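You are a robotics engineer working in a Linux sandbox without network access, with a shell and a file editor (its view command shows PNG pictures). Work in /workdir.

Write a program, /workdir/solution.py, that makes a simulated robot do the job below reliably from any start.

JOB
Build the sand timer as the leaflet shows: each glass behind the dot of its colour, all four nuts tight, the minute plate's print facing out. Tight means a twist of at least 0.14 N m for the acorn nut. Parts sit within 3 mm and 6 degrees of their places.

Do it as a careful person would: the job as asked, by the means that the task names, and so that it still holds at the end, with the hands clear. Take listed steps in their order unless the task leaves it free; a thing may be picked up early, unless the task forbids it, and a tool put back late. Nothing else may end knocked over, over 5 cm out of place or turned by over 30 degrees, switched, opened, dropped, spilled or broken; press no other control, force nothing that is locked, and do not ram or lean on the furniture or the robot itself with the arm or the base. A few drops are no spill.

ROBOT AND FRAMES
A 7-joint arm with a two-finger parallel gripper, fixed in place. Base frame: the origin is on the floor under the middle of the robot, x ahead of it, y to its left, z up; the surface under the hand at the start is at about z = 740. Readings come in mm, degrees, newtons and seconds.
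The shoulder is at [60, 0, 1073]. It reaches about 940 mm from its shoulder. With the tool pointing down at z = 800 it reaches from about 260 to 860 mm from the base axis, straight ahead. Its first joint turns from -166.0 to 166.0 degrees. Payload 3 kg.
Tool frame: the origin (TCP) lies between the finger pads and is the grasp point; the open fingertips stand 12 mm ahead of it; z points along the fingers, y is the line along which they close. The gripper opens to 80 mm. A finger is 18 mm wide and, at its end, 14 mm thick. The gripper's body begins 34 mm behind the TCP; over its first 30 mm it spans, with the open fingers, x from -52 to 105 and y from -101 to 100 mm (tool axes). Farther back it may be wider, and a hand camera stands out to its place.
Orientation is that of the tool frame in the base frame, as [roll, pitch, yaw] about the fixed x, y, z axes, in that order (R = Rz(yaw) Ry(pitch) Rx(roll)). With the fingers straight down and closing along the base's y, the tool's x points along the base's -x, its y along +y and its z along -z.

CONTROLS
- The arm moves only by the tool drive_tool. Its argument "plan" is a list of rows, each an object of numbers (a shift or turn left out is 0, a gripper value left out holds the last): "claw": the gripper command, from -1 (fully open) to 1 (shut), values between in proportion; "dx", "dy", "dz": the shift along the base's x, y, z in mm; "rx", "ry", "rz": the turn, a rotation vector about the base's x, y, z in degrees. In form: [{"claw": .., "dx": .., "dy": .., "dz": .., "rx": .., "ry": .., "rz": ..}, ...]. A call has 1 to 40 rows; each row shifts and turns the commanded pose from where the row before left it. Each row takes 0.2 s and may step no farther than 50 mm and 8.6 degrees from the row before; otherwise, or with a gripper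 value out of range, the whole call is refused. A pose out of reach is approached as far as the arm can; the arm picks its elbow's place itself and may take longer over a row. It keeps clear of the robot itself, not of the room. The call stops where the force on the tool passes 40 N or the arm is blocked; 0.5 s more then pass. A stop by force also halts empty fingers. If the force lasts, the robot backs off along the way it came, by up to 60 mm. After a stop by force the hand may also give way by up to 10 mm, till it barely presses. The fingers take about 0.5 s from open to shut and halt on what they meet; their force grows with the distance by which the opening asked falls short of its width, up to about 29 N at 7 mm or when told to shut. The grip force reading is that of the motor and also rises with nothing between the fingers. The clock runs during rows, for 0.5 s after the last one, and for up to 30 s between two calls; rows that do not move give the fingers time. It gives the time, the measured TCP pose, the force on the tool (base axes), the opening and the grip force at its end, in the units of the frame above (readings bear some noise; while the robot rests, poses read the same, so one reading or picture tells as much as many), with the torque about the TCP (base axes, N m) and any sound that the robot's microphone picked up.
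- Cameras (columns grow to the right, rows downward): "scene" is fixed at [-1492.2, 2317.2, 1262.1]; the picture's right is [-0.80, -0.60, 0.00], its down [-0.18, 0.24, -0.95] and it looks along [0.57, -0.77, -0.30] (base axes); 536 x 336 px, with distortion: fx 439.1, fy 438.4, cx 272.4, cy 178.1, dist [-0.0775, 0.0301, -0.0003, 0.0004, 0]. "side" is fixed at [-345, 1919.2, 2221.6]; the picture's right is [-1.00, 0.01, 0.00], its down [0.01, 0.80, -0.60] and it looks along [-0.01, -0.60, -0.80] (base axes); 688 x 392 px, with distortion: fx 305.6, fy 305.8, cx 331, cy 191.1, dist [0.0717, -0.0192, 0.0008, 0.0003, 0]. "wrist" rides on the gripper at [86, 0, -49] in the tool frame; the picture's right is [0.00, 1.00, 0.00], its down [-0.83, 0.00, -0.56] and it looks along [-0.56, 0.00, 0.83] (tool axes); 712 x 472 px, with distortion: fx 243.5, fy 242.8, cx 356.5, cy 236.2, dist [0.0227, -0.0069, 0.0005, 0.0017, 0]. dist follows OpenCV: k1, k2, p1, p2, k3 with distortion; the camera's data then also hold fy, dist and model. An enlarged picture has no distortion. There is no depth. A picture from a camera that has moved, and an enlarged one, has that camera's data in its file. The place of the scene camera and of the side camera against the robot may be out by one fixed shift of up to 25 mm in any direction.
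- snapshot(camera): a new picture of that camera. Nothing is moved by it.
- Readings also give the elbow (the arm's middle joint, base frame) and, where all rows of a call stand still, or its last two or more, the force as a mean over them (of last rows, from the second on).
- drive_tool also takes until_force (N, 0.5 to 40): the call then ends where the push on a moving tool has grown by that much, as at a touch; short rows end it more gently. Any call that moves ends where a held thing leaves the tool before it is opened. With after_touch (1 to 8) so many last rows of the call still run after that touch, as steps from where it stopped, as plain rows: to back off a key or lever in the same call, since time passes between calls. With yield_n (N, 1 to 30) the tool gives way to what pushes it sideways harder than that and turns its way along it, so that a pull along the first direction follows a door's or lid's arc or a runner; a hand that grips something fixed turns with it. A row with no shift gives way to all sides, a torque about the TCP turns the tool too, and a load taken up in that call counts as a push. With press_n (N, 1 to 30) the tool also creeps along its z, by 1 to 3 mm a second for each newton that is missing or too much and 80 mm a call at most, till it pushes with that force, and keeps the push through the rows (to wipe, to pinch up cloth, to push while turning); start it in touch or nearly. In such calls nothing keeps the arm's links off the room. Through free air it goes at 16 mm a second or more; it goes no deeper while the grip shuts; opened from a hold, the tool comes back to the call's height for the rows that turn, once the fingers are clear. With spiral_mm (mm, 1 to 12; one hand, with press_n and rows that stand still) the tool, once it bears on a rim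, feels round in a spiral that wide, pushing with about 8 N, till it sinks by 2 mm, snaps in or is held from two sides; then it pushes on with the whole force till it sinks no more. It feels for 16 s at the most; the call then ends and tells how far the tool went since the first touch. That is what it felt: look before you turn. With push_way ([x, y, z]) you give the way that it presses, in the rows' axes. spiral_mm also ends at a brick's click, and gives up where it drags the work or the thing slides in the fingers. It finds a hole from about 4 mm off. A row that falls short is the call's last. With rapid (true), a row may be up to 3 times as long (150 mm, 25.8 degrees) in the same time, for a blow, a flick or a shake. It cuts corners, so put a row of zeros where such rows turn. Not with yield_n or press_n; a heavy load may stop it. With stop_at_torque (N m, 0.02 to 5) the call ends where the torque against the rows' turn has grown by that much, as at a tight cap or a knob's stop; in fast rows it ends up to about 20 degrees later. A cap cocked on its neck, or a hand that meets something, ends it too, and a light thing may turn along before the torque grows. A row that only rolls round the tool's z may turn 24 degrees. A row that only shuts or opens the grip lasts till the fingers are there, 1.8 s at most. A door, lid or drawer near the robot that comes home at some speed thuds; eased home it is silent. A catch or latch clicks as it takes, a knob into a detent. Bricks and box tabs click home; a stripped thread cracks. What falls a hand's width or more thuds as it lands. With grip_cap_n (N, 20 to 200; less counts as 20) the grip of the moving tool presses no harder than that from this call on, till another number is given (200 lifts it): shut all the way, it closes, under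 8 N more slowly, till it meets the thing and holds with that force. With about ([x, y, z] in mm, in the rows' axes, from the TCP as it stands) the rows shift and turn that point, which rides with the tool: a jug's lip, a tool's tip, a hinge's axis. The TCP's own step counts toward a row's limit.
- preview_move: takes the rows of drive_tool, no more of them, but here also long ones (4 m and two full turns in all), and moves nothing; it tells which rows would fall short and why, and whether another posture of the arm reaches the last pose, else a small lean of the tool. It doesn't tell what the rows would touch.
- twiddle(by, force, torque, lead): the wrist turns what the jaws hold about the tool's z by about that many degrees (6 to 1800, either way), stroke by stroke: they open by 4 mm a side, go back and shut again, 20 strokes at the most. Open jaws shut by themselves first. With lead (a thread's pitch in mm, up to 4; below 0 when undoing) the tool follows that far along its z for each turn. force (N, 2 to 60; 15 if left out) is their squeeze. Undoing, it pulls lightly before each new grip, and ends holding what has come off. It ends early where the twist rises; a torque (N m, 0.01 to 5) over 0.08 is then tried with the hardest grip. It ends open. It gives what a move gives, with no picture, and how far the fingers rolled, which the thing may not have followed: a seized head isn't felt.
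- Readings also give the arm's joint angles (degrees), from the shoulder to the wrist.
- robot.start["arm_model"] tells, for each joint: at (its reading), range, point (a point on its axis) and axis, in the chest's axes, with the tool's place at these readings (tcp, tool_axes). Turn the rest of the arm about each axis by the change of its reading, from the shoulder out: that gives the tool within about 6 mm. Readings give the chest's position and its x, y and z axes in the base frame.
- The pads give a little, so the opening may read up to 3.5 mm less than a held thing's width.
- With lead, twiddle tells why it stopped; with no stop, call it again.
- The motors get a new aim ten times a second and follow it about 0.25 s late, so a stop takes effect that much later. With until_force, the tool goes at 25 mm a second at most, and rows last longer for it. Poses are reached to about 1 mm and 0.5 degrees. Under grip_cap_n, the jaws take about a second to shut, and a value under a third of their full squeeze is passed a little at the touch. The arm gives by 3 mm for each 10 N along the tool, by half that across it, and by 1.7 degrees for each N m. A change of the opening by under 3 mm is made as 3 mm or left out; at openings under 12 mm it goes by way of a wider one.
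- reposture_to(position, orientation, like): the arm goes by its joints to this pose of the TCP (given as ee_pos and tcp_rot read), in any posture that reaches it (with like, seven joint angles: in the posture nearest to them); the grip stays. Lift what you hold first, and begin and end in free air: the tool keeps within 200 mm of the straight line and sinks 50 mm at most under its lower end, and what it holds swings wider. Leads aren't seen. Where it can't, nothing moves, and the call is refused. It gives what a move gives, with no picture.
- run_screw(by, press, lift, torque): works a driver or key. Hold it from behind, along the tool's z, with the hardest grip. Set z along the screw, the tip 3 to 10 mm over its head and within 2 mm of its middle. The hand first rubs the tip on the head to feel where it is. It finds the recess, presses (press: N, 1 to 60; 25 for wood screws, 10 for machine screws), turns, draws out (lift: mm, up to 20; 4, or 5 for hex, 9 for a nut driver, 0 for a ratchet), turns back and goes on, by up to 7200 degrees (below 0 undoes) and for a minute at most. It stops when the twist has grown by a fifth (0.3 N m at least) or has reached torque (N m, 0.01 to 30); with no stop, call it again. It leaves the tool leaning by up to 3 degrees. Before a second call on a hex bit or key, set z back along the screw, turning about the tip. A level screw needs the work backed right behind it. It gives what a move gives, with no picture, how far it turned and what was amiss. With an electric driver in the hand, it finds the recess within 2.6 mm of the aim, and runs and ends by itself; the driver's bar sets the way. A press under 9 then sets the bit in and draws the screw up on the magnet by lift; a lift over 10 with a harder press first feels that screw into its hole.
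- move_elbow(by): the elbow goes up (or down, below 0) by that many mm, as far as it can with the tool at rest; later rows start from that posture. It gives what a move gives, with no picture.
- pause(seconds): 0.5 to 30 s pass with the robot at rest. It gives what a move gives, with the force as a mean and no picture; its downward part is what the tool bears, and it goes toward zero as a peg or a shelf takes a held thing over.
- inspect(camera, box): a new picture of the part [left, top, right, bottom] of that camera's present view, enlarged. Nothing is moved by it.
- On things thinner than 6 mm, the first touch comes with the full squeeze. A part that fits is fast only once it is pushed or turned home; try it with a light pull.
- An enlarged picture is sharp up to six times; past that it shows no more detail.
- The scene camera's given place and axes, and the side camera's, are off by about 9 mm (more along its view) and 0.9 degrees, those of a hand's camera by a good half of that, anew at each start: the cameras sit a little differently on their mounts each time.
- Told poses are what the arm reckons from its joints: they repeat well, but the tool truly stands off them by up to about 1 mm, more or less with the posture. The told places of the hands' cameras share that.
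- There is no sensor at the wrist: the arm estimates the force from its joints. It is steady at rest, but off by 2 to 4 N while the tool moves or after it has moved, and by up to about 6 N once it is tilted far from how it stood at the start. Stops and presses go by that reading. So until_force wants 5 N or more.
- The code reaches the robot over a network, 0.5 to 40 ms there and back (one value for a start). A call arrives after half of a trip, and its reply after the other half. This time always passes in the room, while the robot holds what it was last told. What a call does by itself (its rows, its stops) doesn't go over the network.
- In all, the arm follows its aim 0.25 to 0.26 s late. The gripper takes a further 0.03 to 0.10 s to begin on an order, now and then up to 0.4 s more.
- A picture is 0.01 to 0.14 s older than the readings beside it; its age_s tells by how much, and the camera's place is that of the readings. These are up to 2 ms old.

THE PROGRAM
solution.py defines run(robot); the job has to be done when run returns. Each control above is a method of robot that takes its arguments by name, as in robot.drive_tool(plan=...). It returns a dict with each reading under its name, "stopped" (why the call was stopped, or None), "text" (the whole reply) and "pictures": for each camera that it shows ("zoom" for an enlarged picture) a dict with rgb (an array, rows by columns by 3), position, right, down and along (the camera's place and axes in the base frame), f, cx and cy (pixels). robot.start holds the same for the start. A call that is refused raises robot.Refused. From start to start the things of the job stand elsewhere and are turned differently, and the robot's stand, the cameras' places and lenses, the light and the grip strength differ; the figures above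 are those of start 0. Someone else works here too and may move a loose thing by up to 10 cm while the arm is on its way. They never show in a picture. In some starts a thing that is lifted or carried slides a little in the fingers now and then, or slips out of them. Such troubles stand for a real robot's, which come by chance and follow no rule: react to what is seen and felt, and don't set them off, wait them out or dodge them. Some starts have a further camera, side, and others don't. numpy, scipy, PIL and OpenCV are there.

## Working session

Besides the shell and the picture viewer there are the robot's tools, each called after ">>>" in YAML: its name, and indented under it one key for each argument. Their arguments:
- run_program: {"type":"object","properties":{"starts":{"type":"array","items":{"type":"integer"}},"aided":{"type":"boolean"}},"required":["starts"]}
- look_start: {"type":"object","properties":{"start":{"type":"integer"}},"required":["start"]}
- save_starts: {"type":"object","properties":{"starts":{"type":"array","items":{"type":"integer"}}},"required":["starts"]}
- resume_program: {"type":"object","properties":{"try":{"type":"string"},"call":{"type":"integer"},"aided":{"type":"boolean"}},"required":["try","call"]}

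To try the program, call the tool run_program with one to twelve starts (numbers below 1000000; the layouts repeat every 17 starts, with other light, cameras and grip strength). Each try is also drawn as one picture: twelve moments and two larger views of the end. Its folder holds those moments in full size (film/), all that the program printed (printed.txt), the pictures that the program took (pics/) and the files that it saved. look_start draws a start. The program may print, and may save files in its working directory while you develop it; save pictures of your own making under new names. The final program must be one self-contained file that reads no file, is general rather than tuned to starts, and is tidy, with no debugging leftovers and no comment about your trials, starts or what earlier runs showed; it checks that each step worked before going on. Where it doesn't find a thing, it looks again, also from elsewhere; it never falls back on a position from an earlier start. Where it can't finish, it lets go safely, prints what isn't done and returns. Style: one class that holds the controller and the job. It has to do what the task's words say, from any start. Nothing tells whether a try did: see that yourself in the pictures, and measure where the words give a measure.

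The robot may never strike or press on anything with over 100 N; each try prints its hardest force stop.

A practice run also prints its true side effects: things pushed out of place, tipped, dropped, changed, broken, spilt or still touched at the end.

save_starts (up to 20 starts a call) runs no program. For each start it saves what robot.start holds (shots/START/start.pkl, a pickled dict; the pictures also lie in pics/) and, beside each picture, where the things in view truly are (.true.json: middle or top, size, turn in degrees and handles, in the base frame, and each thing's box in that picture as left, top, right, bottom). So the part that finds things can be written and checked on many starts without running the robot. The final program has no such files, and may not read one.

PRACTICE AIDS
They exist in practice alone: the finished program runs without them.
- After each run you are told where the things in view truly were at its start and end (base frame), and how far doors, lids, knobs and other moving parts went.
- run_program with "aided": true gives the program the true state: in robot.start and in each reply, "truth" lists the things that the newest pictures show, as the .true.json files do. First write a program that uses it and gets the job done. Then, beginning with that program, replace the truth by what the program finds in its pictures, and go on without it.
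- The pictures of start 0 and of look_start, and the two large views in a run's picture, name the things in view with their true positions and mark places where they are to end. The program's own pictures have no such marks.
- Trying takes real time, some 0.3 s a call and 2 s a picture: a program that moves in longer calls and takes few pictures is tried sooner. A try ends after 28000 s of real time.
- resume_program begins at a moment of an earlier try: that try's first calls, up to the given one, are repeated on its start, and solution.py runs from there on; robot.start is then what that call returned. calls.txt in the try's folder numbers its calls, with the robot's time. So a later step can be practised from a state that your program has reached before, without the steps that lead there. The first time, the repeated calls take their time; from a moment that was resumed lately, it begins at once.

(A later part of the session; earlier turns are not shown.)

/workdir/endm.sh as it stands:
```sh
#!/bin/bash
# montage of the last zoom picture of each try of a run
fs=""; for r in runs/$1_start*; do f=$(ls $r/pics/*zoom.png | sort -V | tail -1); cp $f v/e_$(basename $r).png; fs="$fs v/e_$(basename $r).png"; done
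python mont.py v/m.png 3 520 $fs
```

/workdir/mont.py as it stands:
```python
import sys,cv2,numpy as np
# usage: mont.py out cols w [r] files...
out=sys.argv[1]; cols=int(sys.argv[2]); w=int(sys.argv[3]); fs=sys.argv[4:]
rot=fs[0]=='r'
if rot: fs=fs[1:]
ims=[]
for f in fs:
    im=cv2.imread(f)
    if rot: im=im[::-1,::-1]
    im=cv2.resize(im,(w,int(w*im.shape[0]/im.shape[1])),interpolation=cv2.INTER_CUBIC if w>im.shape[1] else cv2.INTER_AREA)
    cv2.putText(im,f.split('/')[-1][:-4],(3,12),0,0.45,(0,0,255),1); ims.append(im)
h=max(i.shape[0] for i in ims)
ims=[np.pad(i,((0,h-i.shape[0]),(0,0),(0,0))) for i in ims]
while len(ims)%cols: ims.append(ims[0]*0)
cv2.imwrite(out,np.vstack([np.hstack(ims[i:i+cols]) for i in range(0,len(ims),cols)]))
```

>>> run_program:
  starts: [245,246,247,248,249,250,251,252,253,254,255,256]

```text
start 245: the program ran to its end; ended at 1513 s after 695 calls; force stops 0; side effects: none; picture: runs/042_start245/film.png
truly, at the start (base frame, mm): timer base middle [620.0, 135.0, 808.0], turned 94.0 degrees; cork seat middle [546.0, 363.0, 750.0], turned -5.0 degrees; blue sand glass middle [838.0, 410.0, 793.0], turned 111.0 degrees; steel cap middle [671.0, 534.0, 753.0], turned 166.0 degrees; cork seat middle [491.0, 128.0, 750.0], turned 143.0 degrees; yellow sand glass middle [764.0, 262.0, 787.0], turned -94.0 degrees; steel cap middle [709.0, 438.0, 753.0], turned -161.0 degrees; cork seat middle [562.0, 437.0, 750.0], turned 103.0 degrees; red sand glass middle [813.0, 476.0, 793.0], turned 111.0 degrees; steel cap middle [621.0, 287.0, 753.0], turned -91.0 degrees; spindle middle [807.0, -106.0, 796.0], turned 89.0 degrees; spindle middle [806.0, -166.0, 796.0], turned 89.0 degrees; spindle middle [804.0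, -226.0, 796.0], turned 89.0 degrees; spindle middle [803.0, -286.0, 796.0], turned 89.0 degrees; timer top middle [713.0, -189.0, 764.0], turned 84.0 degrees; minute plate middle [805.0, 148.0, 761.0], turned -91.0 degrees
truly, at the end (base frame, mm): timer base middle [614.0, 135.0, 808.0], turned 95.0 degrees; cork seat middle [602.0, 134.0, 764.0], turned 10.0 degrees; blue sand glass middle [606.0, 88.0, 807.0], turned 1.0 degrees; steel cap middle [598.0, 179.0, 856.0], turned -159.0 degrees; cork seat middle [598.0, 179.0, 764.0], turned -32.0 degrees; yellow sand glass middle [602.0, 134.0, 807.0], turned -109.0 degrees; steel cap middle [603.0, 134.0, 856.0], turned 174.0 degrees; cork seat middle [606.0, 88.0, 764.0], turned 109.0 degrees; red sand glass middle [598.0, 179.0, 807.0], turned 176.0 degrees; steel cap middle [606.0, 88.0, 856.0], turned -95.0 degrees; spindle middle [581.0, 51.0, 810.0], turned 103.0 degrees; spindle middle [623.0, 216.0, 810.0], turned 126.0 degrees; spindle middle [637.0, 56.0, 810.0], turned 154.0 degrees; spindle middle [567.0, 211.0, 810.0], turned 165.0 degrees; timer top middle [602.0, 134.0, 864.0], turned 95.0 degrees; minute plate middle [658.0, 139.0, 770.0], turned 95.0 degrees
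The sand timer is built.

start 246: the program ran to its end; ended at 1430 s after 616 calls; force stops 0; side effects: none; picture: runs/042_start246/film.png
truly, at the start (base frame, mm): timer base middle [605.0, 2.0, 808.0], turned -81.0 degrees; cork seat middle [613.0, 169.0, 750.0], turned 146.0 degrees; blue sand glass middle [783.0, 324.0, 793.0], turned 89.0 degrees; steel cap middle [496.0, 342.0, 753.0], turned -21.0 degrees; cork seat middle [759.0, 51.0, 750.0], turned -26.0 degrees; yellow sand glass middle [783.0, 254.0, 793.0], turned 89.0 degrees; steel cap middle [399.0, 317.0, 753.0], turned 25.0 degrees; cork seat middle [452.0, -68.0, 750.0], turned 112.0 degrees; red sand glass middle [600.0, 486.0, 787.0], turned -178.0 degrees; steel cap middle [710.0, 162.0, 753.0], turned -126.0 degrees; spindle middle [719.0, -222.0, 796.0], turned 108.0 degrees; spindle middle [737.0, -279.0, 796.0], turned 108.0 degrees; spindle middle [756.0, -336.0, 796.0], turned 108.0 degrees; spindle middle [775.0, -393.0, 796.0], turned 108.0 degrees; timer top middle [702.0, -418.0, 760.0], turned -72.0 degrees; minute plate middle [747.0, -60.0, 761.0], turned -86.0 degrees
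truly, at the end (base frame, mm): timer base middle [603.0, 4.0, 808.0], turned -80.0 degrees; cork seat middle [607.0, 51.0, 764.0], turned 25.0 degrees; blue sand glass middle [607.0, 51.0, 807.0], turned 129.0 degrees; steel cap middle [607.0, 51.0, 856.0], turned -23.0 degrees; cork seat middle [623.0, -39.0, 764.0], turned 54.0 degrees; yellow sand glass middle [615.0, 6.0, 807.0], turned 89.0 degrees; steel cap middle [616.0, 6.0, 856.0], turned -16.0 degrees; cork seat middle [615.0, 6.0, 764.0], turned 173.0 degrees; red sand glass middle [622.0, -39.0, 807.0], turned -179.0 degrees; steel cap middle [623.0, -39.0, 856.0], turned -136.0 degrees; spindle middle [630.0, 90.0, 810.0], turned 121.0 degrees; spindle middle [600.0, -78.0, 810.0], turned 128.0 degrees; spindle middle [656.0, -69.0, 810.0], turned 88.0 degrees; spindle middle [574.0, 80.0, 810.0], turned -152.0 degrees; timer top middle [616.0, 6.0, 864.0], turned -80.0 degrees; minute plate middle [559.0, -3.0, 770.0], turned -81.0 degrees
The sand timer is built.

start 247: the program ran to its end; ended at 1566 s after 808 calls; force stops 0; side effects: none; picture: runs/042_start247/film.png
truly, at the start (base frame, mm): timer base middle [656.0, -17.0, 808.0], turned -95.0 degrees; cork seat middle [603.0, 155.0, 750.0], turned -39.0 degrees; blue sand glass middle [731.0, 256.0, 793.0], turned 125.0 degrees; steel cap middle [440.0, 118.0, 753.0], turned 158.0 degrees; cork seat middle [518.0, 230.0, 750.0], turned -119.0 degrees; yellow sand glass middle [771.0, 198.0, 793.0], turned 125.0 degrees; steel cap middle [504.0, 129.0, 753.0], turned 45.0 degrees; cork seat middle [523.0, -18.0, 750.0], turned -31.0 degrees; red sand glass middle [691.0, 314.0, 793.0], turned 125.0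 degrees; steel cap middle [479.0, 282.0, 753.0], turned -9.0 degrees; spindle middle [751.0, -224.0, 796.0], turned 95.0 degrees; spindle middle [756.0, -283.0, 796.0], turned 95.0 degrees; spindle middle [761.0, -343.0, 796.0], turned 95.0 degrees; spindle middle [766.0, -403.0, 796.0], turned 95.0 degrees; timer top middle [681.0, -320.0, 764.0], turned -85.0 degrees; minute plate middle [764.0, -69.0, 761.0], turned -96.0 degrees
truly, at the end (base frame, mm): timer base middle [654.0, -16.0, 808.0], turned -95.0 degrees; cork seat middle [666.0, -17.0, 764.0], turned -17.0 degrees; blue sand glass middle [671.0, 28.0, 807.0], turned 131.0 degrees; steel cap middle [662.0, -63.0, 856.0], turned 163.0 degrees; cork seat middle [670.0, 28.0, 764.0], turned 55.0 degrees; yellow sand glass middle [666.0, -17.0, 807.0], turned 109.0 degrees; steel cap middle [671.0, 28.0, 856.0], turned 50.0 degrees; cork seat middle [662.0, -63.0, 764.0], turned -6.0 degrees; red sand glass middle [662.0, -63.0, 807.0], turned 129.0 degrees; steel cap middle [667.0, -17.0, 856.0], turned -44.0 degrees; spindle middle [701.0, 60.0, 810.0], turned 120.0 degrees; spindle middle [630.0, -94.0, 810.0], turned 107.0 degrees; spindle middle [645.0, 65.0, 810.0], turned 158.0 degrees; spindle middle [686.0, -99.0, 810.0], turned 80.0 degrees; timer top middle [666.0, -17.0, 864.0], turned -96.0 degrees; minute plate middle [610.0, -11.0, 770.0], turned -95.0 degrees
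Trouble: the glass has slipped out of the fingers
Trouble: the nut has slipped out of the fingers
Trouble: the nut has slipped out of the fingers
The sand timer is built.

start 248: the program ran to its end; ended at 1408 s after 662 calls; force stops 0; side effects: none; picture: runs/042_start248/film.png
truly, at the start (base frame, mm): timer base middle [648.0, -29.0, 808.0], turned -86.0 degrees; cork seat middle [742.0, 196.0, 750.0], turned -117.0 degrees; blue sand glass middle [670.0, 300.0, 793.0], turned 91.0 degrees; steel cap middle [679.0, 135.0, 753.0], turned -62.0 degrees; cork seat middle [452.0, 240.0, 750.0], turned -81.0 degrees; yellow sand glass middle [671.0, 230.0, 793.0], turned 91.0 degrees; steel cap middle [579.0, 274.0, 753.0], turned 143.0 degrees; cork seat middle [545.0, 403.0, 750.0], turned -3.0 degrees; red sand glass middle [810.0, 334.0, 787.0], turned -115.0 degrees; steel cap middle [511.0, -50.0, 753.0], turned 22.0 degrees; spindle middle [774.0, -231.0, 796.0], turned 81.0 degrees; spindle middle [764.0, -291.0, 796.0], turned 81.0 degrees; spindle middle [755.0, -350.0, 796.0], turned 81.0 degrees; spindle middle [745.0, -409.0, 796.0], turned 81.0 degrees; timer top middle [465.0, -372.0, 746.0], turned -77.0 degrees; minute plate middle [757.0, 43.0, 761.0], turned -85.0 degrees
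truly, at the end (base frame, mm): timer base middle [648.0, -28.0, 808.0], turned -86.0 degrees; cork seat middle [657.0, 19.0, 764.0], turned 147.0 degrees; blue sand glass middle [658.0, 19.0, 807.0], turned 105.0 degrees; steel cap middle [663.0, -73.0, 856.0], turned -68.0 degrees; cork seat middle [660.0, -27.0, 764.0], turned -69.0 degrees; yellow sand glass middle [660.0, -27.0, 807.0], turned 75.0 degrees; steel cap middle [658.0, 18.0, 856.0], turned 147.0 degrees; cork seat middle [664.0, -73.0, 764.0], turned 0.0 degrees; red sand glass middle [664.0, -73.0, 807.0], turned 139.0 degrees; steel cap middle [660.0, -27.0, 856.0], turned 36.0 degrees; spindle middle [682.0, 55.0, 810.0], turned 105.0 degrees; spindle middle [638.0, -109.0, 810.0], turned 95.0 degrees; spindle middle [626.0, 51.0, 810.0], turned 158.0 degrees; spindle middle [693.0, -105.0, 810.0], turned 55.0 degrees; timer top middle [661.0, -28.0, 864.0], turned 94.0 degrees; minute plate middle [603.0, -32.0, 770.0], turned -86.0 degrees
The sand timer is built.

start 249: the program ran to its end; ended at 1988 s after 1108 calls; force stops 1, the hardest at 40 N; side effects: none; picture: runs/042_start249/film.png
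truly, at the start (base frame, mm): timer base middle [429.0, 37.0, 808.0], turned -11.0 degrees; cork seat middle [589.0, 368.0, 750.0], turned 78.0 degrees; blue sand glass middle [700.0, 300.0, 793.0], turned 86.0 degrees; steel cap middle [458.0, 146.0, 753.0], turned 5.0 degrees; cork seat middle [715.0, 74.0, 750.0], turned 75.0 degrees; yellow sand glass middle [695.0, 231.0, 793.0], turned 86.0 degrees; steel cap middle [396.0, 147.0, 753.0], turned 68.0 degrees; cork seat middle [595.0, 120.0, 750.0], turned 92.0 degrees; red sand glass middle [705.0, 370.0, 793.0], turned 86.0 degrees; steel cap middle [878.0, 344.0, 753.0], turned 23.0 degrees; spindle middle [780.0, -151.0, 796.0], turned 86.0 degrees; spindle middle [776.0, -210.0, 796.0], turned 86.0 degrees; spindle middle [772.0, -270.0, 796.0], turned 86.0 degrees; spindle middle [768.0, -330.0, 796.0], turned 86.0 degrees; timer top middle [697.0, -235.0, 764.0], turned -94.0 degrees; minute plate middle [785.0, 101.0, 761.0], turned -89.0 degrees
truly, at the end (base frame, mm): timer base middle [478.0, 66.0, 808.0], turned -11.0 degrees; cork seat middle [526.0, 69.0, 764.0], turned 125.0 degrees; blue sand glass middle [436.0, 86.0, 807.0], turned 11.0 degrees; steel cap middle [481.0, 78.0, 856.0], turned 133.0 degrees; cork seat middle [480.0, 78.0, 764.0], turned 10.0 degrees; yellow sand glass middle [480.0, 78.0, 807.0], turned 58.0 degrees; steel cap middle [525.0, 68.0, 856.0], turned -85.0 degrees; cork seat middle [436.0, 87.0, 764.0], turned 2.0 degrees; red sand glass middle [526.0, 68.0, 807.0], turned 10.0 degrees; steel cap middle [436.0, 87.0, 856.0], turned 13.0 degrees; spindle middle [553.0, 35.0, 810.0], turned -179.0 degrees; spindle middle [564.0, 90.0, 810.0], turned 106.0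 degrees; spindle middle [408.0, 122.0, 810.0], turned -172.0 degrees; spindle middle [397.0, 66.0, 810.0], turned -4.0 degrees; timer top middle [481.0, 78.0, 864.0], turned 169.0 degrees; minute plate middle [468.0, 22.0, 770.0], turned -12.0 degrees
Trouble: the cap has slipped out of the fingers
Trouble: the cap has slipped out of the fingers
Trouble: the spindle has slipped out of the fingers
Trouble: the plate has slipped out of the fingers
The sand timer is built.

start 250: the program ran to its end; ended at 1427 s after 683 calls; force stops 0; side effects: none; picture: runs/042_start250/film.png
truly, at the start (base frame, mm): timer base middle [610.0, -90.0, 808.0], turned -88.0 degrees; cork seat middle [672.0, 270.0, 750.0], turned -139.0 degrees; blue sand glass middle [592.0, 187.0, 793.0], turned 88.0 degrees; steel cap middle [435.0, 264.0, 753.0], turned -17.0 degrees; cork seat middle [500.0, 428.0, 750.0], turned 173.0 degrees; yellow sand glass middle [589.0, 117.0, 793.0], turned 88.0 degrees; steel cap middle [712.0, 24.0, 753.0], turned 92.0 degrees; cork seat middle [727.0, 164.0, 750.0], turned 140.0 degrees; red sand glass middle [778.0, 395.0, 787.0], turned 78.0 degrees; steel cap middle [497.0, -152.0, 753.0], turned 58.0 degrees; spindle middle [765.0, -300.0, 796.0], turned 84.0 degrees; spindle middle [759.0, -360.0, 796.0], turned 84.0 degrees; spindle middle [752.0, -419.0, 796.0], turned 84.0 degrees; spindle middle [746.0, -479.0, 796.0], turned 84.0 degrees; timer top middle [678.0, -381.0, 764.0], turned -96.0 degrees; minute plate middle [746.0, -86.0, 761.0], turned -83.0 degrees
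truly, at the end (base frame, mm): timer base middle [581.0, -91.0, 808.0], turned -88.0 degrees; cork seat middle [594.0, -137.0, 764.0], turned -71.0 degrees; blue sand glass middle [592.0, -44.0, 807.0], turned 109.0 degrees; steel cap middle [592.0, -91.0, 856.0], turned -46.0 degrees; cork seat middle [592.0, -90.0, 764.0], turned 173.0 degrees; yellow sand glass middle [592.0, -90.0, 807.0], turned 79.0 degrees; steel cap middle [594.0, -137.0, 856.0], turned 84.0 degrees; cork seat middle [591.0, -45.0, 764.0], turned 53.0 degrees; red sand glass middle [594.0, -137.0, 807.0], turned -41.0 degrees; steel cap middle [592.0, -45.0, 856.0], turned 89.0 degrees; spindle middle [618.0, -10.0, 810.0], turned 112.0 degrees; spindle middle [566.0, -171.0, 810.0], turned 95.0 degrees; spindle middle [622.0, -169.0, 810.0], turned 55.0 degrees; spindle middle [562.0, -11.0, 810.0], turned 74.0 degrees; timer top middle [593.0, -91.0, 864.0], turned -89.0 degrees; minute plate middle [536.0, -91.0, 770.0], turned -89.0 degrees
Trouble: the seat is not where it was
The sand timer is built.

start 251: the program ran to its end; ended at 1508 s after 723 calls; force stops 0; side effects: none; picture: runs/042_start251/film.png
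truly, at the start (base frame, mm): timer base middle [644.0, -8.0, 808.0], turned 57.0 degrees; cork seat middle [418.0, 291.0, 750.0], turned 34.0 degrees; blue sand glass middle [737.0, 319.0, 793.0], turned 91.0 degrees; steel cap middle [597.0, 218.0, 753.0], turned 164.0 degrees; cork seat middle [867.0, 354.0, 750.0], turned 8.0 degrees; yellow sand glass middle [738.0, 249.0, 793.0], turned 91.0 degrees; steel cap middle [667.0, 376.0, 753.0], turned 104.0 degrees; cork seat middle [531.0, 156.0, 750.0], turned 90.0 degrees; red sand glass middle [736.0, 389.0, 793.0], turned 91.0 degrees; steel cap middle [777.0, 155.0, 753.0], turned 18.0 degrees; spindle middle [825.0, -223.0, 796.0], turned 78.0 degrees; spindle middle [812.0, -282.0, 796.0], turned 78.0 degrees; spindle middle [786.0, -399.0, 796.0], turned 78.0 degrees; timer top middle [730.0, -294.0, 764.0], turned -102.0 degrees; minute plate middle [839.0, 59.0, 761.0], turned -88.0 degrees; acorn nut middle [549.0, -207.0, 754.0], turned 110.0 degrees
truly, at the end (base frame, mm): timer base middle [639.0, -9.0, 808.0], turned 56.0 degrees; cork seat middle [603.0, -41.0, 764.0], turned -19.0 degrees; blue sand glass middle [604.0, -41.0, 807.0], turned 67.0 degrees; steel cap middle [630.0, -3.0, 856.0], turned 140.0 degrees; cork seat middle [655.0, 35.0, 764.0], turned 109.0 degrees; yellow sand glass middle [630.0, -3.0, 807.0], turned 67.0 degrees; steel cap middle [656.0, 35.0, 856.0], turned 120.0 degrees; cork seat middle [629.0, -3.0, 764.0], turned 88.0 degrees; red sand glass middle [655.0, 36.0, 807.0], turned 68.0 degrees; steel cap middle [604.0, -41.0, 856.0], turned 44.0 degrees; spindle middle [562.0, -54.0, 810.0], turned 84.0 degrees; spindle middle [651.0, 79.0, 810.0], turned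 116.0 degrees; spindle middle [608.0, -85.0, 810.0], turned 136.0 degrees; spindle middle [697.0, 48.0, 810.0], turned 13.0 degrees; timer top middle [630.0, -3.0, 864.0], turned -124.0 degrees; minute plate middle [677.0, -34.0, 770.0], turned 56.0 degrees
Trouble: the glass has slipped out of the fingers
The sand timer is built.

start 252: the program ran to its end; ended at 1396 s after 649 calls; force stops 0; side effects: none; picture: runs/042_start252/film.png
truly, at the start (base frame, mm): timer base middle [627.0, 82.0, 808.0], turned 74.0 degrees; cork seat middle [583.0, 319.0, 750.0], turned 136.0 degrees; blue sand glass middle [696.0, 379.0, 793.0], turned 114.0 degrees; steel cap middle [463.0, 521.0, 753.0], turned -59.0 degrees; cork seat middle [492.0, 377.0, 750.0], turned 174.0 degrees; yellow sand glass middle [724.0, 315.0, 793.0], turned 114.0 degrees; steel cap middle [819.0, 364.0, 753.0], turned -135.0 degrees; cork seat middle [759.0, 162.0, 750.0], turned 49.0 degrees; red sand glass middle [667.0, 443.0, 793.0], turned 114.0 degrees; steel cap middle [432.0, 123.0, 753.0], turned 142.0 degrees; spindle middle [732.0, -190.0, 796.0], turned 92.0 degrees; spindle middle [734.0, -249.0, 796.0], turned 92.0 degrees; spindle middle [736.0, -309.0, 796.0], turned 92.0 degrees; spindle middle [737.0, -369.0, 796.0], turned 92.0 degrees; timer top middle [483.0, -228.0, 746.0], turned 89.0 degrees; minute plate middle [766.0, 60.0, 761.0], turned -73.0 degrees
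truly, at the end (base frame, mm): timer base middle [627.0, 82.0, 808.0], turned 74.0 degrees; cork seat middle [604.0, 42.0, 764.0], turned 130.0 degrees; blue sand glass middle [603.0, 42.0, 807.0], turned 98.0 degrees; steel cap middle [617.0, 86.0, 856.0], turned -104.0 degrees; cork seat middle [616.0, 86.0, 764.0], turned 158.0 degrees; yellow sand glass middle [617.0, 86.0, 807.0], turned 98.0 degrees; steel cap middle [603.0, 42.0, 856.0], turned 113.0 degrees; cork seat middle [629.0, 130.0, 764.0], turned -88.0 degrees; red sand glass middle [629.0, 130.0, 807.0], turned 98.0 degrees; steel cap middle [629.0, 130.0, 856.0], turned 138.0 degrees; spindle middle [665.0, 155.0, 810.0], turned 127.0 degrees; spindle middle [611.0, 170.0, 810.0], turned 145.0 degrees; spindle middle [568.0, 16.0, 810.0], turned 116.0 degrees; spindle middle [621.0, 2.0, 810.0], turned 146.0 degrees; timer top middle [616.0, 86.0, 864.0], turned 74.0 degrees; minute plate middle [671.0, 70.0, 770.0], turned 74.0 degrees
The sand timer is built.

start 253: the program ran to its end; ended at 1459 s after 658 calls; force stops 0; side effects: none; picture: runs/042_start253/film.png
truly, at the start (base frame, mm): timer base middle [458.0, 531.0, 808.0], turned -50.0 degrees; cork seat middle [30.0, 669.0, 750.0], turned -116.0 degrees; blue sand glass middle [257.0, 758.0, 793.0], turned 149.0 degrees; steel cap middle [346.0, 461.0, 753.0], turned 104.0 degrees; cork seat middle [469.0, 678.0, 750.0], turned -133.0 degrees; yellow sand glass middle [317.0, 722.0, 793.0], turned 149.0 degrees; steel cap middle [103.0, 692.0, 753.0], turned -130.0 degrees; cork seat middle [394.0, 423.0, 750.0], turned 4.0 degrees; red sand glass middle [198.0, 795.0, 793.0], turned 149.0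 degrees; steel cap middle [338.0, 627.0, 753.0], turned 28.0 degrees; spindle middle [668.0, 491.0, 796.0], turned 139.0 degrees; spindle middle [714.0, 452.0, 796.0], turned 139.0 degrees; spindle middle [759.0, 413.0, 796.0], turned 139.0 degrees; spindle middle [805.0, 374.0, 796.0], turned 139.0 degrees; timer top middle [699.0, 308.0, 763.0], turned -41.0 degrees; minute plate middle [540.0, 614.0, 761.0], turned -63.0 degrees
truly, at the end (base frame, mm): timer base middle [396.0, 496.0, 808.0], turned -50.0 degrees; cork seat middle [405.0, 504.0, 764.0], turned -126.0 degrees; blue sand glass middle [376.0, 539.0, 807.0], turned 169.0 degrees; steel cap middle [376.0, 539.0, 856.0], turned 105.0 degrees; cork seat middle [376.0, 539.0, 764.0], turned -52.0 degrees; yellow sand glass middle [405.0, 504.0, 807.0], turned 130.0 degrees; steel cap middle [405.0, 504.0, 856.0], turned -169.0 degrees; cork seat middle [435.0, 469.0, 764.0], turned -6.0 degrees; red sand glass middle [435.0, 469.0, 807.0], turned -21.0 degrees; steel cap middle [436.0, 469.0, 856.0], turned 19.0 degrees; spindle middle [332.0, 546.0, 810.0], turned -170.0 degrees; spindle middle [436.0, 424.0, 810.0], turned 150.0 degrees; spindle middle [375.0, 582.0, 810.0], turned 141.0 degrees; timer top middle [406.0, 504.0, 864.0], turned -50.0 degrees; minute plate middle [362.0, 467.0, 770.0], turned -50.0 degrees; acorn nut middle [375.0, 583.0, 884.0], turned -163.0 degrees
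The sand timer is built.

start 254: the program ran to its end; ended at 399 s after 355 calls; force stops 0; side effects: none; picture: runs/042_start254/film.png
truly, at the start (base frame, mm): timer base middle [448.0, 134.0, 808.0], turned -56.0 degrees; cork seat middle [656.0, 42.0, 750.0], turned -90.0 degrees; blue sand glass middle [696.0, 292.0, 793.0], turned 86.0 degrees; steel cap middle [550.0, 364.0, 753.0], turned -142.0 degrees; cork seat middle [855.0, 368.0, 750.0], turned 84.0 degrees; yellow sand glass middle [692.0, 222.0, 793.0], turned 86.0 degrees; steel cap middle [599.0, 45.0, 753.0], turned 110.0 degrees; cork seat middle [682.0, 480.0, 750.0], turned -125.0 degrees; red sand glass middle [701.0, 362.0, 793.0], turned 86.0 degrees; steel cap middle [527.0, 448.0, 753.0], turned -6.0 degrees; spindle middle [759.0, -200.0, 796.0], turned 97.0 degrees; spindle middle [767.0, -260.0, 796.0], turned 97.0 degrees; spindle middle [774.0, -319.0, 796.0], turned 97.0 degrees; spindle middle [781.0, -379.0, 796.0], turned 97.0 degrees; timer top middle [649.0, -51.0, 746.0], turned 176.0 degrees; minute plate middle [787.0, 7.0, 761.0], turned -86.0 degrees
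truly, at the end (base frame, mm): timer base middle [448.0, 134.0, 808.0], turned -56.0 degrees; blue sand glass middle [421.0, -303.0, 787.0], turned 16.0 degrees; yellow sand glass middle [692.0, 222.0, 793.0], turned 86.0 degrees; steel cap middle [599.0, 45.0, 753.0], turned 110.0 degrees; red sand glass middle [701.0, 362.0, 793.0], turned 86.0 degrees; spindle middle [759.0, -200.0, 796.0], turned 97.0 degrees; spindle middle [767.0, -260.0, 796.0], turned 97.0 degrees; spindle middle [774.0, -319.0, 796.0], turned 97.0 degrees; spindle middle [781.0, -379.0, 796.0], turned 97.0 degrees; timer top middle [649.0, -51.0, 746.0], turned 176.0 degrees; minute plate middle [787.0, 7.0, 761.0], turned -86.0 degrees; acorn nut middle [507.0, -16.0, 750.0], turned 93.0 degrees; acorn nut middle [488.0, -80.0, 750.0], turned 12.0 degrees; acorn nut middle [591.0, -271.0, 754.0], turned 59.0 degrees; acorn nut middle [536.0, -348.0, 750.0], turned 46.0 degrees; peg board middle [719.0, -296.0, 760.0], turned -83.0 degrees
Trouble: the seat is not where it was
Trouble: there is no way to fit a seat
Trouble: there is no way to fit a seat
Trouble: there is no way to fit a seat
Trouble: there is no way to fit a seat
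Trouble: there is no way to fit a seat
Trouble: there is no way to fit a seat
Not done: seat, glass, glass, glass, cap, cap, cap, spindle, spindle, spindle, spindle, top, nut, nut, nut, nut, plate.

start 255: the program ran to its end; ended at 1850 s after 979 calls; force stops 0; side effects: none; picture: runs/042_start255/film.png
truly, at the start (base frame, mm): timer base middle [591.0, -55.0, 808.0], turned 169.0 degrees; cork seat middle [575.0, 134.0, 750.0], turned 59.0 degrees; blue sand glass middle [705.0, 300.0, 793.0], turned 90.0 degrees; steel cap middle [424.0, 133.0, 753.0], turned -48.0 degrees; cork seat middle [870.0, 317.0, 750.0], turned 102.0 degrees; yellow sand glass middle [660.0, 74.0, 787.0], turned 147.0 degrees; steel cap middle [518.0, 261.0, 753.0], turned -25.0 degrees; cork seat middle [791.0, 323.0, 750.0], turned 147.0 degrees; red sand glass middle [705.0, 370.0, 793.0], turned 90.0 degrees; steel cap middle [498.0, 351.0, 753.0], turned -31.0 degrees; spindle middle [752.0, -257.0, 796.0], turned 86.0 degrees; spindle middle [748.0, -317.0, 796.0], turned 86.0 degrees; spindle middle [744.0, -376.0, 796.0], turned 86.0 degrees; spindle middle [740.0, -436.0, 796.0], turned 86.0 degrees; timer top middle [470.0, -298.0, 746.0], turned 94.0 degrees; minute plate middle [750.0, 11.0, 761.0], turned -104.0 degrees
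truly, at the end (base frame, mm): timer base middle [575.0, -84.0, 808.0], turned 169.0 degrees; cork seat middle [527.0, -86.0, 764.0], turned -41.0 degrees; blue sand glass middle [618.0, -105.0, 807.0], turned 18.0 degrees; steel cap middle [528.0, -87.0, 856.0], turned -99.0 degrees; cork seat middle [572.0, -96.0, 764.0], turned -15.0 degrees; yellow sand glass middle [572.0, -96.0, 807.0], turned 126.0 degrees; steel cap middle [618.0, -105.0, 856.0], turned -97.0 degrees; cork seat middle [618.0, -105.0, 764.0], turned 123.0 degrees; red sand glass middle [528.0, -87.0, 807.0], turned 0.0 degrees; steel cap middle [572.0, -96.0, 856.0], turned -72.0 degrees; spindle middle [489.0, -107.0, 810.0], turned 107.0 degrees; spindle middle [657.0, -83.0, 810.0], turned 108.0 degrees; spindle middle [646.0, -139.0, 810.0], turned 58.0 degrees; spindle middle [500.0, -52.0, 810.0], turned 51.0 degrees; timer top middle [573.0, -95.0, 864.0], turned -12.0 degrees; minute plate middle [583.0, -39.0, 770.0], turned 169.0 degrees
Trouble: the seat has slipped out of the fingers
Trouble: the seat can no longer go in this way
Trouble: the seat can no longer go in this way
Trouble: the seat has slipped out of the fingers
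Trouble: the nut has slipped out of the fingers
Trouble: the nut has slipped out of the fingers
The sand timer is built.

start 256: the program ran to its end; ended at 1496 s after 734 calls; force stops 0; side effects: none; picture: runs/042_start256/film.png
truly, at the start (base frame, mm): timer base middle [646.0, 38.0, 808.0], turned -99.0 degrees; cork seat middle [446.0, 65.0, 750.0], turned -165.0 degrees; blue sand glass middle [686.0, 285.0, 793.0], turned 75.0 degrees; steel cap middle [534.0, 192.0, 753.0], turned -13.0 degrees; cork seat middle [458.0, 446.0, 750.0], turned 51.0 degrees; yellow sand glass middle [668.0, 217.0, 793.0], turned 75.0 degrees; steel cap middle [698.0, 462.0, 753.0], turned -86.0 degrees; cork seat middle [500.0, 258.0, 750.0], turned -62.0 degrees; red sand glass middle [705.0, 353.0, 793.0], turned 75.0 degrees; steel cap middle [826.0, 343.0, 753.0], turned -173.0 degrees; spindle middle [747.0, -236.0, 796.0], turned 87.0 degrees; spindle middle [744.0, -296.0, 796.0], turned 87.0 degrees; spindle middle [740.0, -356.0, 796.0], turned 87.0 degrees; spindle middle [737.0, -416.0, 796.0], turned 87.0 degrees; timer top middle [650.0, -353.0, 764.0], turned 90.0 degrees; minute plate middle [763.0, 72.0, 761.0], turned -86.0 degrees
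truly, at the end (base frame, mm): timer base middle [645.0, 10.0, 808.0], turned -99.0 degrees; cork seat middle [664.0, 53.0, 764.0], turned 6.0 degrees; blue sand glass middle [664.0, 53.0, 807.0], turned 76.0 degrees; steel cap middle [657.0, 8.0, 856.0], turned -42.0 degrees; cork seat middle [657.0, 8.0, 764.0], turned 40.0 degrees; yellow sand glass middle [657.0, 8.0, 807.0], turned 76.0 degrees; steel cap middle [664.0, 53.0, 856.0], turned -104.0 degrees; cork seat middle [650.0, -38.0, 764.0], turned -70.0 degrees; red sand glass middle [650.0, -38.0, 807.0], turned 77.0 degrees; steel cap middle [650.0, -37.0, 856.0], turned 57.0 degrees; spindle middle [641.0, 91.0, 810.0], turned 138.0 degrees; spindle middle [617.0, -68.0, 810.0], turned 112.0 degrees; spindle middle [697.0, 82.0, 810.0], turned 125.0 degrees; spindle middle [672.0, -75.0, 810.0], turned 165.0 degrees; timer top middle [657.0, 8.0, 864.0], turned 81.0 degrees; minute plate middle [600.0, 16.0, 770.0], turned -98.0 degrees
Trouble: the spindle has slipped out of the fingers
The sand timer is built.
```

```bash
cd /workdir && cmp solution.py v/final_v10.py && echo same && ./endm.sh 042; ls runs/042_start254 runs/042_start254/pics | head -80; cat runs/042_start254/printed.txt
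```

```text
same
runs/042_start254:
calls.txt
film
film.png
pics
printed.txt
solution.py

runs/042_start254/pics:
000_scene.json
000_scene.png
000_side.json
000_side.png
000_wrist.json
000_wrist.png
002_zoom.json
002_zoom.png
005_zoom.json
005_zoom.png
006_zoom.json
006_zoom.png
007_zoom.json
007_zoom.png
008_zoom.json
008_zoom.png
012_zoom.json
012_zoom.png
013_zoom.json
013_zoom.png
014_zoom.json
014_zoom.png
015_zoom.json
015_zoom.png
018_zoom.json
018_zoom.png
019_zoom.json
019_zoom.png
020_zoom.json
020_zoom.png
021_zoom.json
021_zoom.png
025_zoom.json
025_zoom.png
026_zoom.json
026_zoom.png
027_zoom.json
027_zoom.png
028_zoom.json
028_zoom.png
031_zoom.json
031_zoom.png
032_zoom.json
032_zoom.png
033_zoom.json
033_zoom.png
034_zoom.json
034_zoom.png
038_zoom.json
038_zoom.png
039_zoom.json
039_zoom.png
040_zoom.json
040_zoom.png
041_zoom.json
041_zoom.png
045_zoom.json
045_zoom.png
046_zoom.json
046_zoom.png
047_zoom.json
047_zoom.png
048_zoom.json
048_zoom.png
051_zoom.json
051_zoom.png
052_zoom.json
052_zoom.png
053_zoom.json
053_zoom.png
054_zoom.json
Trouble: the seat is not where it was
Trouble: there is no way to fit a seat
Trouble: there is no way to fit a seat
Trouble: there is no way to fit a seat
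Trouble: there is no way to fit a seat
Trouble: there is no way to fit a seat
Trouble: there is no way to fit a seat
Not done: seat, glass, glass, glass, cap, cap, cap, spindle, spindle, spindle, spindle, top, nut, nut, nut, nut, plate.
```

View /workdir/v/m.png

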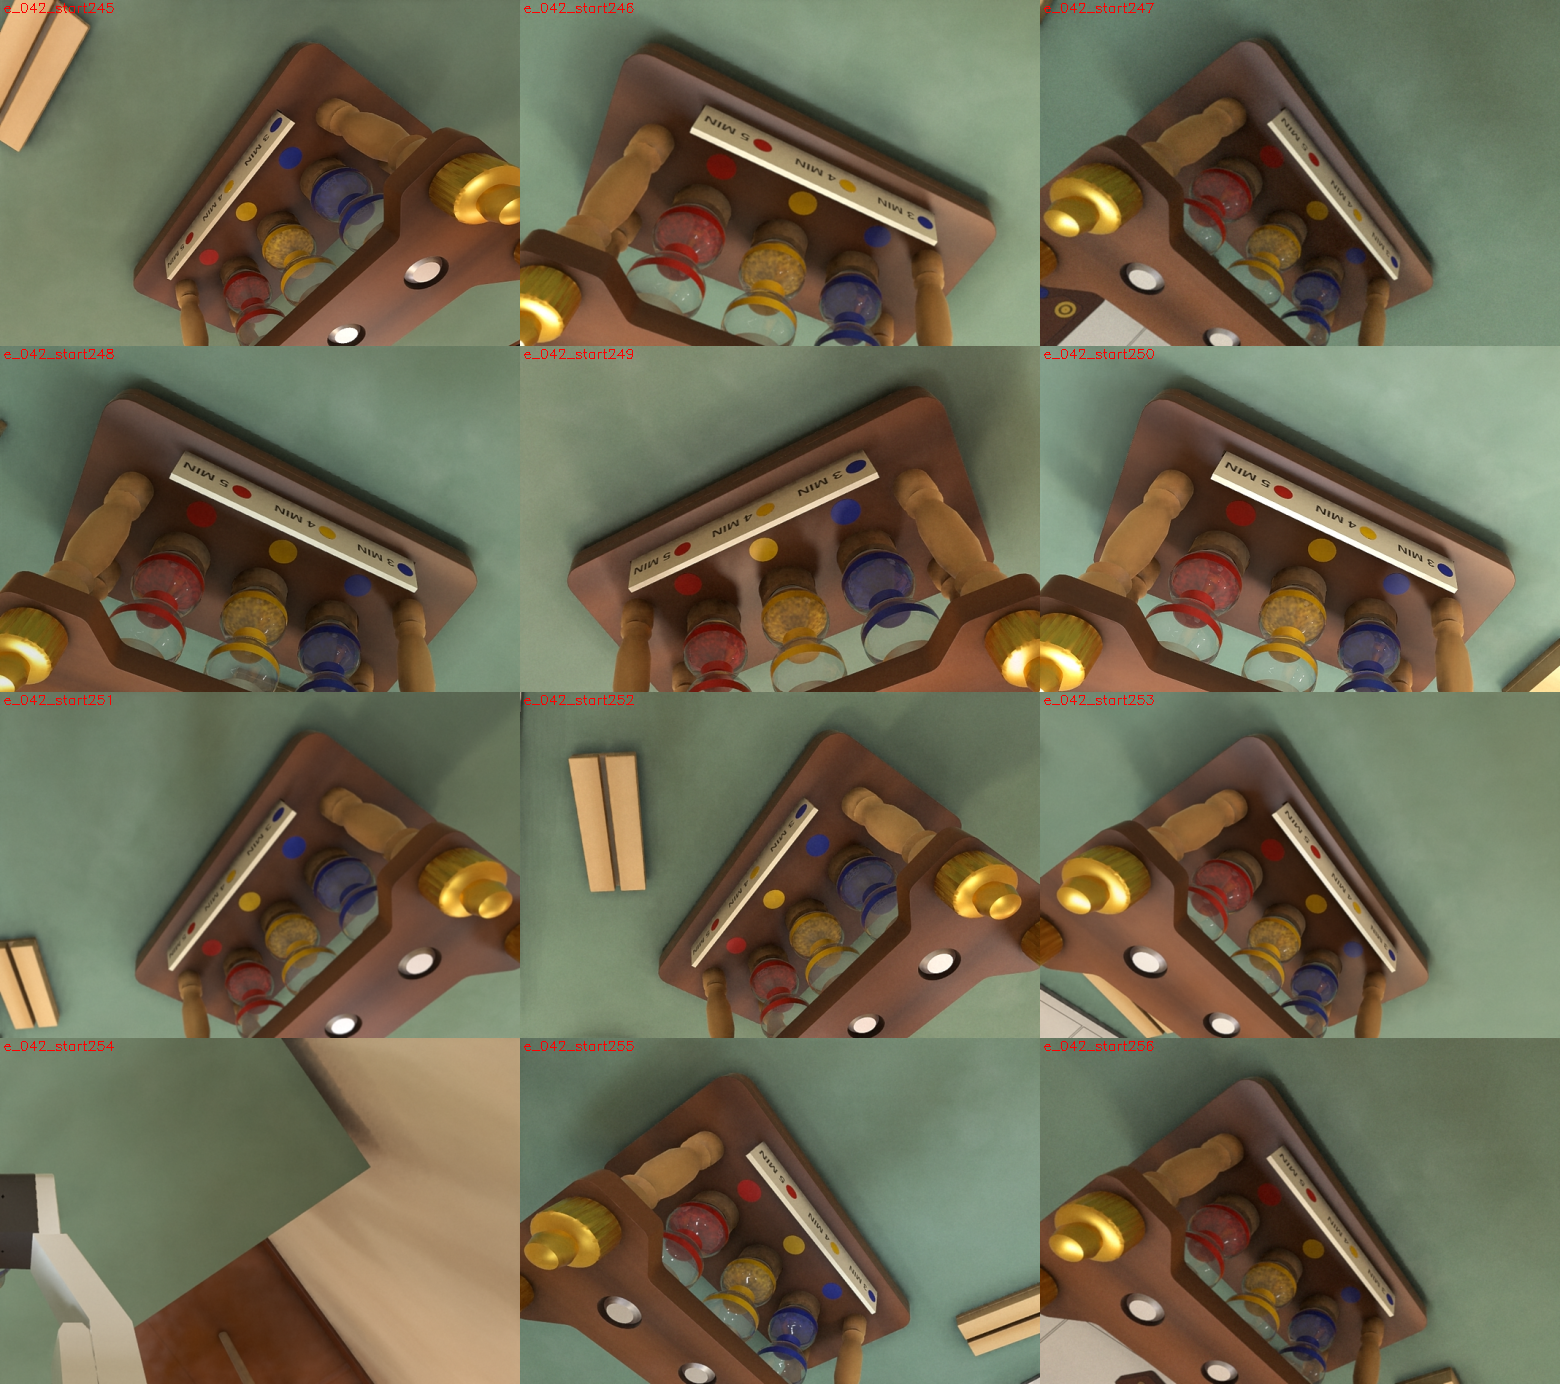

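View /workdir/runs/042_start254/film.png

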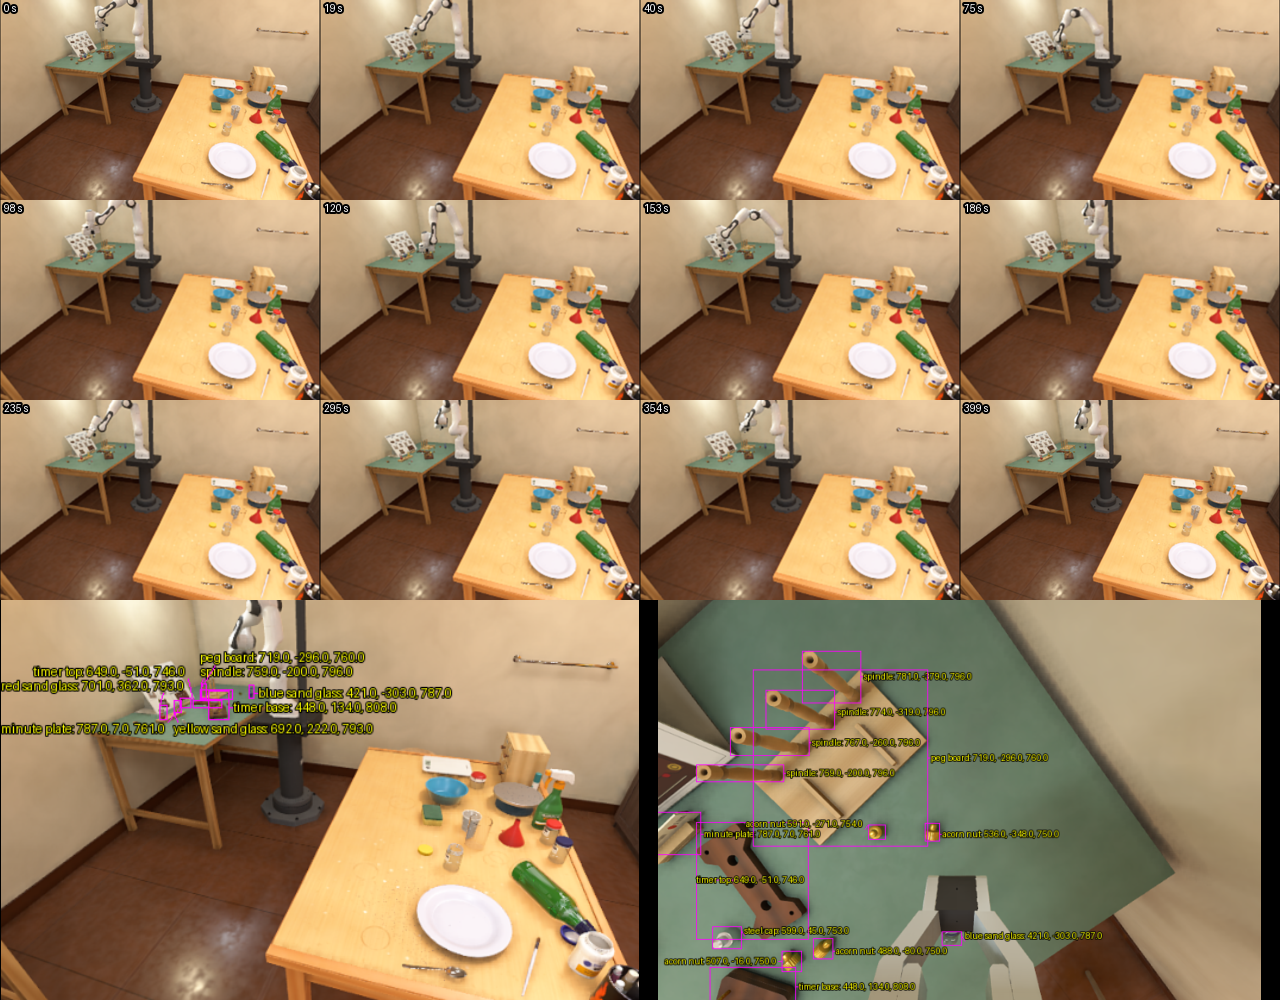

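```bash
cd /workdir && grep -v -E "inspect|snapshot" runs/042_start254/calls.txt | cut -c1-170 | tail -110; ls runs/042_start254/pics | grep png | tail -60 | tr '\n' ' '; echo; grep -n "no way to fit" -B32 -A6 solution.py | head -120
```

```text
90 102.6 s drive_tool
92 103.6 s drive_tool
93 105.1 s drive_tool
94 106.5 s drive_tool
95 107.6 s drive_tool
96 108.6 s drive_tool
97 113.3 s drive_tool
100 115.3 s drive_tool
103 116.8 s drive_tool
104 117.8 s drive_tool
105 120.3 s drive_tool
106 121.0 s drive_tool
107 122.5 s drive_tool
110 124.8 s drive_tool
111 145.1 s reposture_to
112 146.8 s drive_tool
114 148.5 s drive_tool
116 149.5 s drive_tool
117 151.0 s drive_tool
118 151.9 s drive_tool
119 153.1 s drive_tool
121 155.1 s drive_tool
122 161.6 s drive_tool
123 163.1 s drive_tool
124 164.6 s drive_tool
125 165.5 s drive_tool
126 167.0 s drive_tool
127 168.9 s drive_tool
128 173.1 s reposture_to
129 175.9 s drive_tool
131 177.5 s drive_tool
133 180.9 s drive_tool
134 181.9 s drive_tool
135 185.8 s reposture_to
136 186.7 s drive_tool
141 188.5 s reposture_to
142 189.4 s drive_tool
147 191.3 s reposture_to
148 192.2 s drive_tool
153 197.2 s reposture_to
154 198.1 s drive_tool
159 200.5 s reposture_to
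160 202.2 s drive_tool
165 203.9 s reposture_to
166 204.8 s drive_tool
171 218.5 s drive_tool
172 223.5 s reposture_to
173 224.4 s drive_tool
178 226.2 s reposture_to
179 227.1 s drive_tool
184 229.0 s reposture_to
185 229.9 s drive_tool
190 234.9 s reposture_to
191 235.8 s drive_tool
196 238.2 s reposture_to
197 239.8 s drive_tool
202 241.5 s reposture_to
203 242.4 s drive_tool
208 256.6 s drive_tool
209 261.5 s reposture_to
210 262.4 s drive_tool
215 264.2 s reposture_to
216 265.1 s drive_tool
221 266.9 s reposture_to
222 267.8 s drive_tool
227 272.9 s reposture_to
228 273.8 s drive_tool
233 275.6 s reposture_to
234 276.5 s drive_tool
239 278.1 s reposture_to
240 279.0 s drive_tool
245 294.9 s drive_tool
246 299.9 s reposture_to
247 300.8 s drive_tool
252 302.8 s reposture_to
253 303.7 s drive_tool
258 305.6 s reposture_to
259 306.5 s drive_tool
264 311.5 s reposture_to
265 312.4 s drive_tool
270 314.2 s reposture_to
271 315.1 s drive_tool
276 316.8 s reposture_to
277 317.6 s drive_tool
282 333.9 s drive_tool
283 338.9 s reposture_to
284 339.8 s drive_tool
289 341.6 s reposture_to
290 342.5 s drive_tool
295 344.3 s reposture_to
296 345.2 s drive_tool
301 350.2 s reposture_to
302 351.1 s drive_tool
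307 353.5 s reposture_to
308 355.2 s drive_tool
313 357.0 s reposture_to
314 357.9 s drive_tool
319 376.5 s drive_tool
320 381.5 s reposture_to
321 382.4 s drive_tool
326 384.2 s reposture_to
327 385.1 s drive_tool
332 387.0 s reposture_to
333 387.9 s drive_tool
338 392.9 s reposture_to
339 393.8 s drive_tool
344 395.6 s reposture_to
345 396.5 s drive_tool
350 398.2 s reposture_to
351 399.1 s drive_tool
293_zoom.png 294_zoom.png 295_zoom.png 296_zoom.png 299_zoom.png 300_zoom.png 301_zoom.png 302_zoom.png 305_zoom.png 306_zoom.png 307_zoom.png 308_zoom.png 313_zoom.png 314_zoom.png 315_zoom.png 316_zoom.png 319_zoom.png 320_zoom.png 321_zoom.png 322_zoom.png 325_zoom.png 326_zoom.png 327_zoom.png 328_zoom.png 331_zoom.png 332_zoom.png 333_zoom.png 334_zoom.png 338_zoom.png 339_zoom.png 340_zoom.png 341_zoom.png 344_zoom.png 345_zoom.png 346_zoom.png 347_zoom.png 352_zoom.png 353_zoom.png 354_zoom.png 355_zoom.png 358_zoom.png 359_zoom.png 360_zoom.png 361_zoom.png 364_zoom.png 365_zoom.png 366_zoom.png 367_zoom.png 370_zoom.png 371_zoom.png 372_zoom.png 373_zoom.png 377_zoom.png 378_zoom.png 379_zoom.png 380_zoom.png 383_zoom.png 384_zoom.png 385_zoom.png 386_zoom.png 
2161-        if seen.score < 0.5:
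2162-            step.placed = self.surveyed = False
2163-            raise RuntimeError("the plate is not seen in its slot")
2164-        step.done = seen.end == 0 and abs(seen.sway) < 1.5
2165-        if step.done:
2166-            return
2167-        way = self.plan_pushing(seen)
2168-        if not way:
2169-            self.make_room(lambda: self.plan_pushing(seen))
2170-            return
2171-        self.enter(way, 80)
2172-        self.move(shift(z=30) @ way.pose)
2173-        if self.feel(way.pose, 3, 7):
2174-            raise RuntimeError("the hand met something beside the plate")
2175-        self.feel(shift(*-way.end * (seen.out + 11) * self.base[:2, 0]) @ way.pose, 2, 6)
2176-        if not seen.end:
2177-            self.move(shift(*-seen.sway * self.base[:2, 1]) @ self.aim, step=1)
2178-        self.move(shift(*way.end * 12 * self.base[:2, 0]) @ self.aim, step=4)
2179-
2180-    def visit_top(self, way):
2181-        """Brings the open hand over the top's place on the timer, and sights the base from there."""
2182-        if not way:
2183-            raise RuntimeError("there is no room over the timer")
2184-        self.enter(way, opening("top"))
2185-        self.sight_base(12)
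2186-
2187-    def make_room(self, planner):
2188-        """Shifts the timer, once its top is on, to where a planner finds a way to go on."""
2189-        kind = self.due()[0].kind
2190-        goal = self.plan_shifting(planner) if kind in ("nut", "plate") else None
2191-        if goal is None:
2192-            self.surveyed = False
2193:            raise RuntimeError(f"there is no way to fit a {kind}")
2194-        self.shift_timer(goal)
2195-
2196-    def shift_timer(self, goal):
2197-        """Takes the timer by its top's waist and moves it, barely lifted, to another pose on the table."""
2198-        way = self.carrying_way(goal)
2199-        grasp = inverse(self.base) @ way.pose
```

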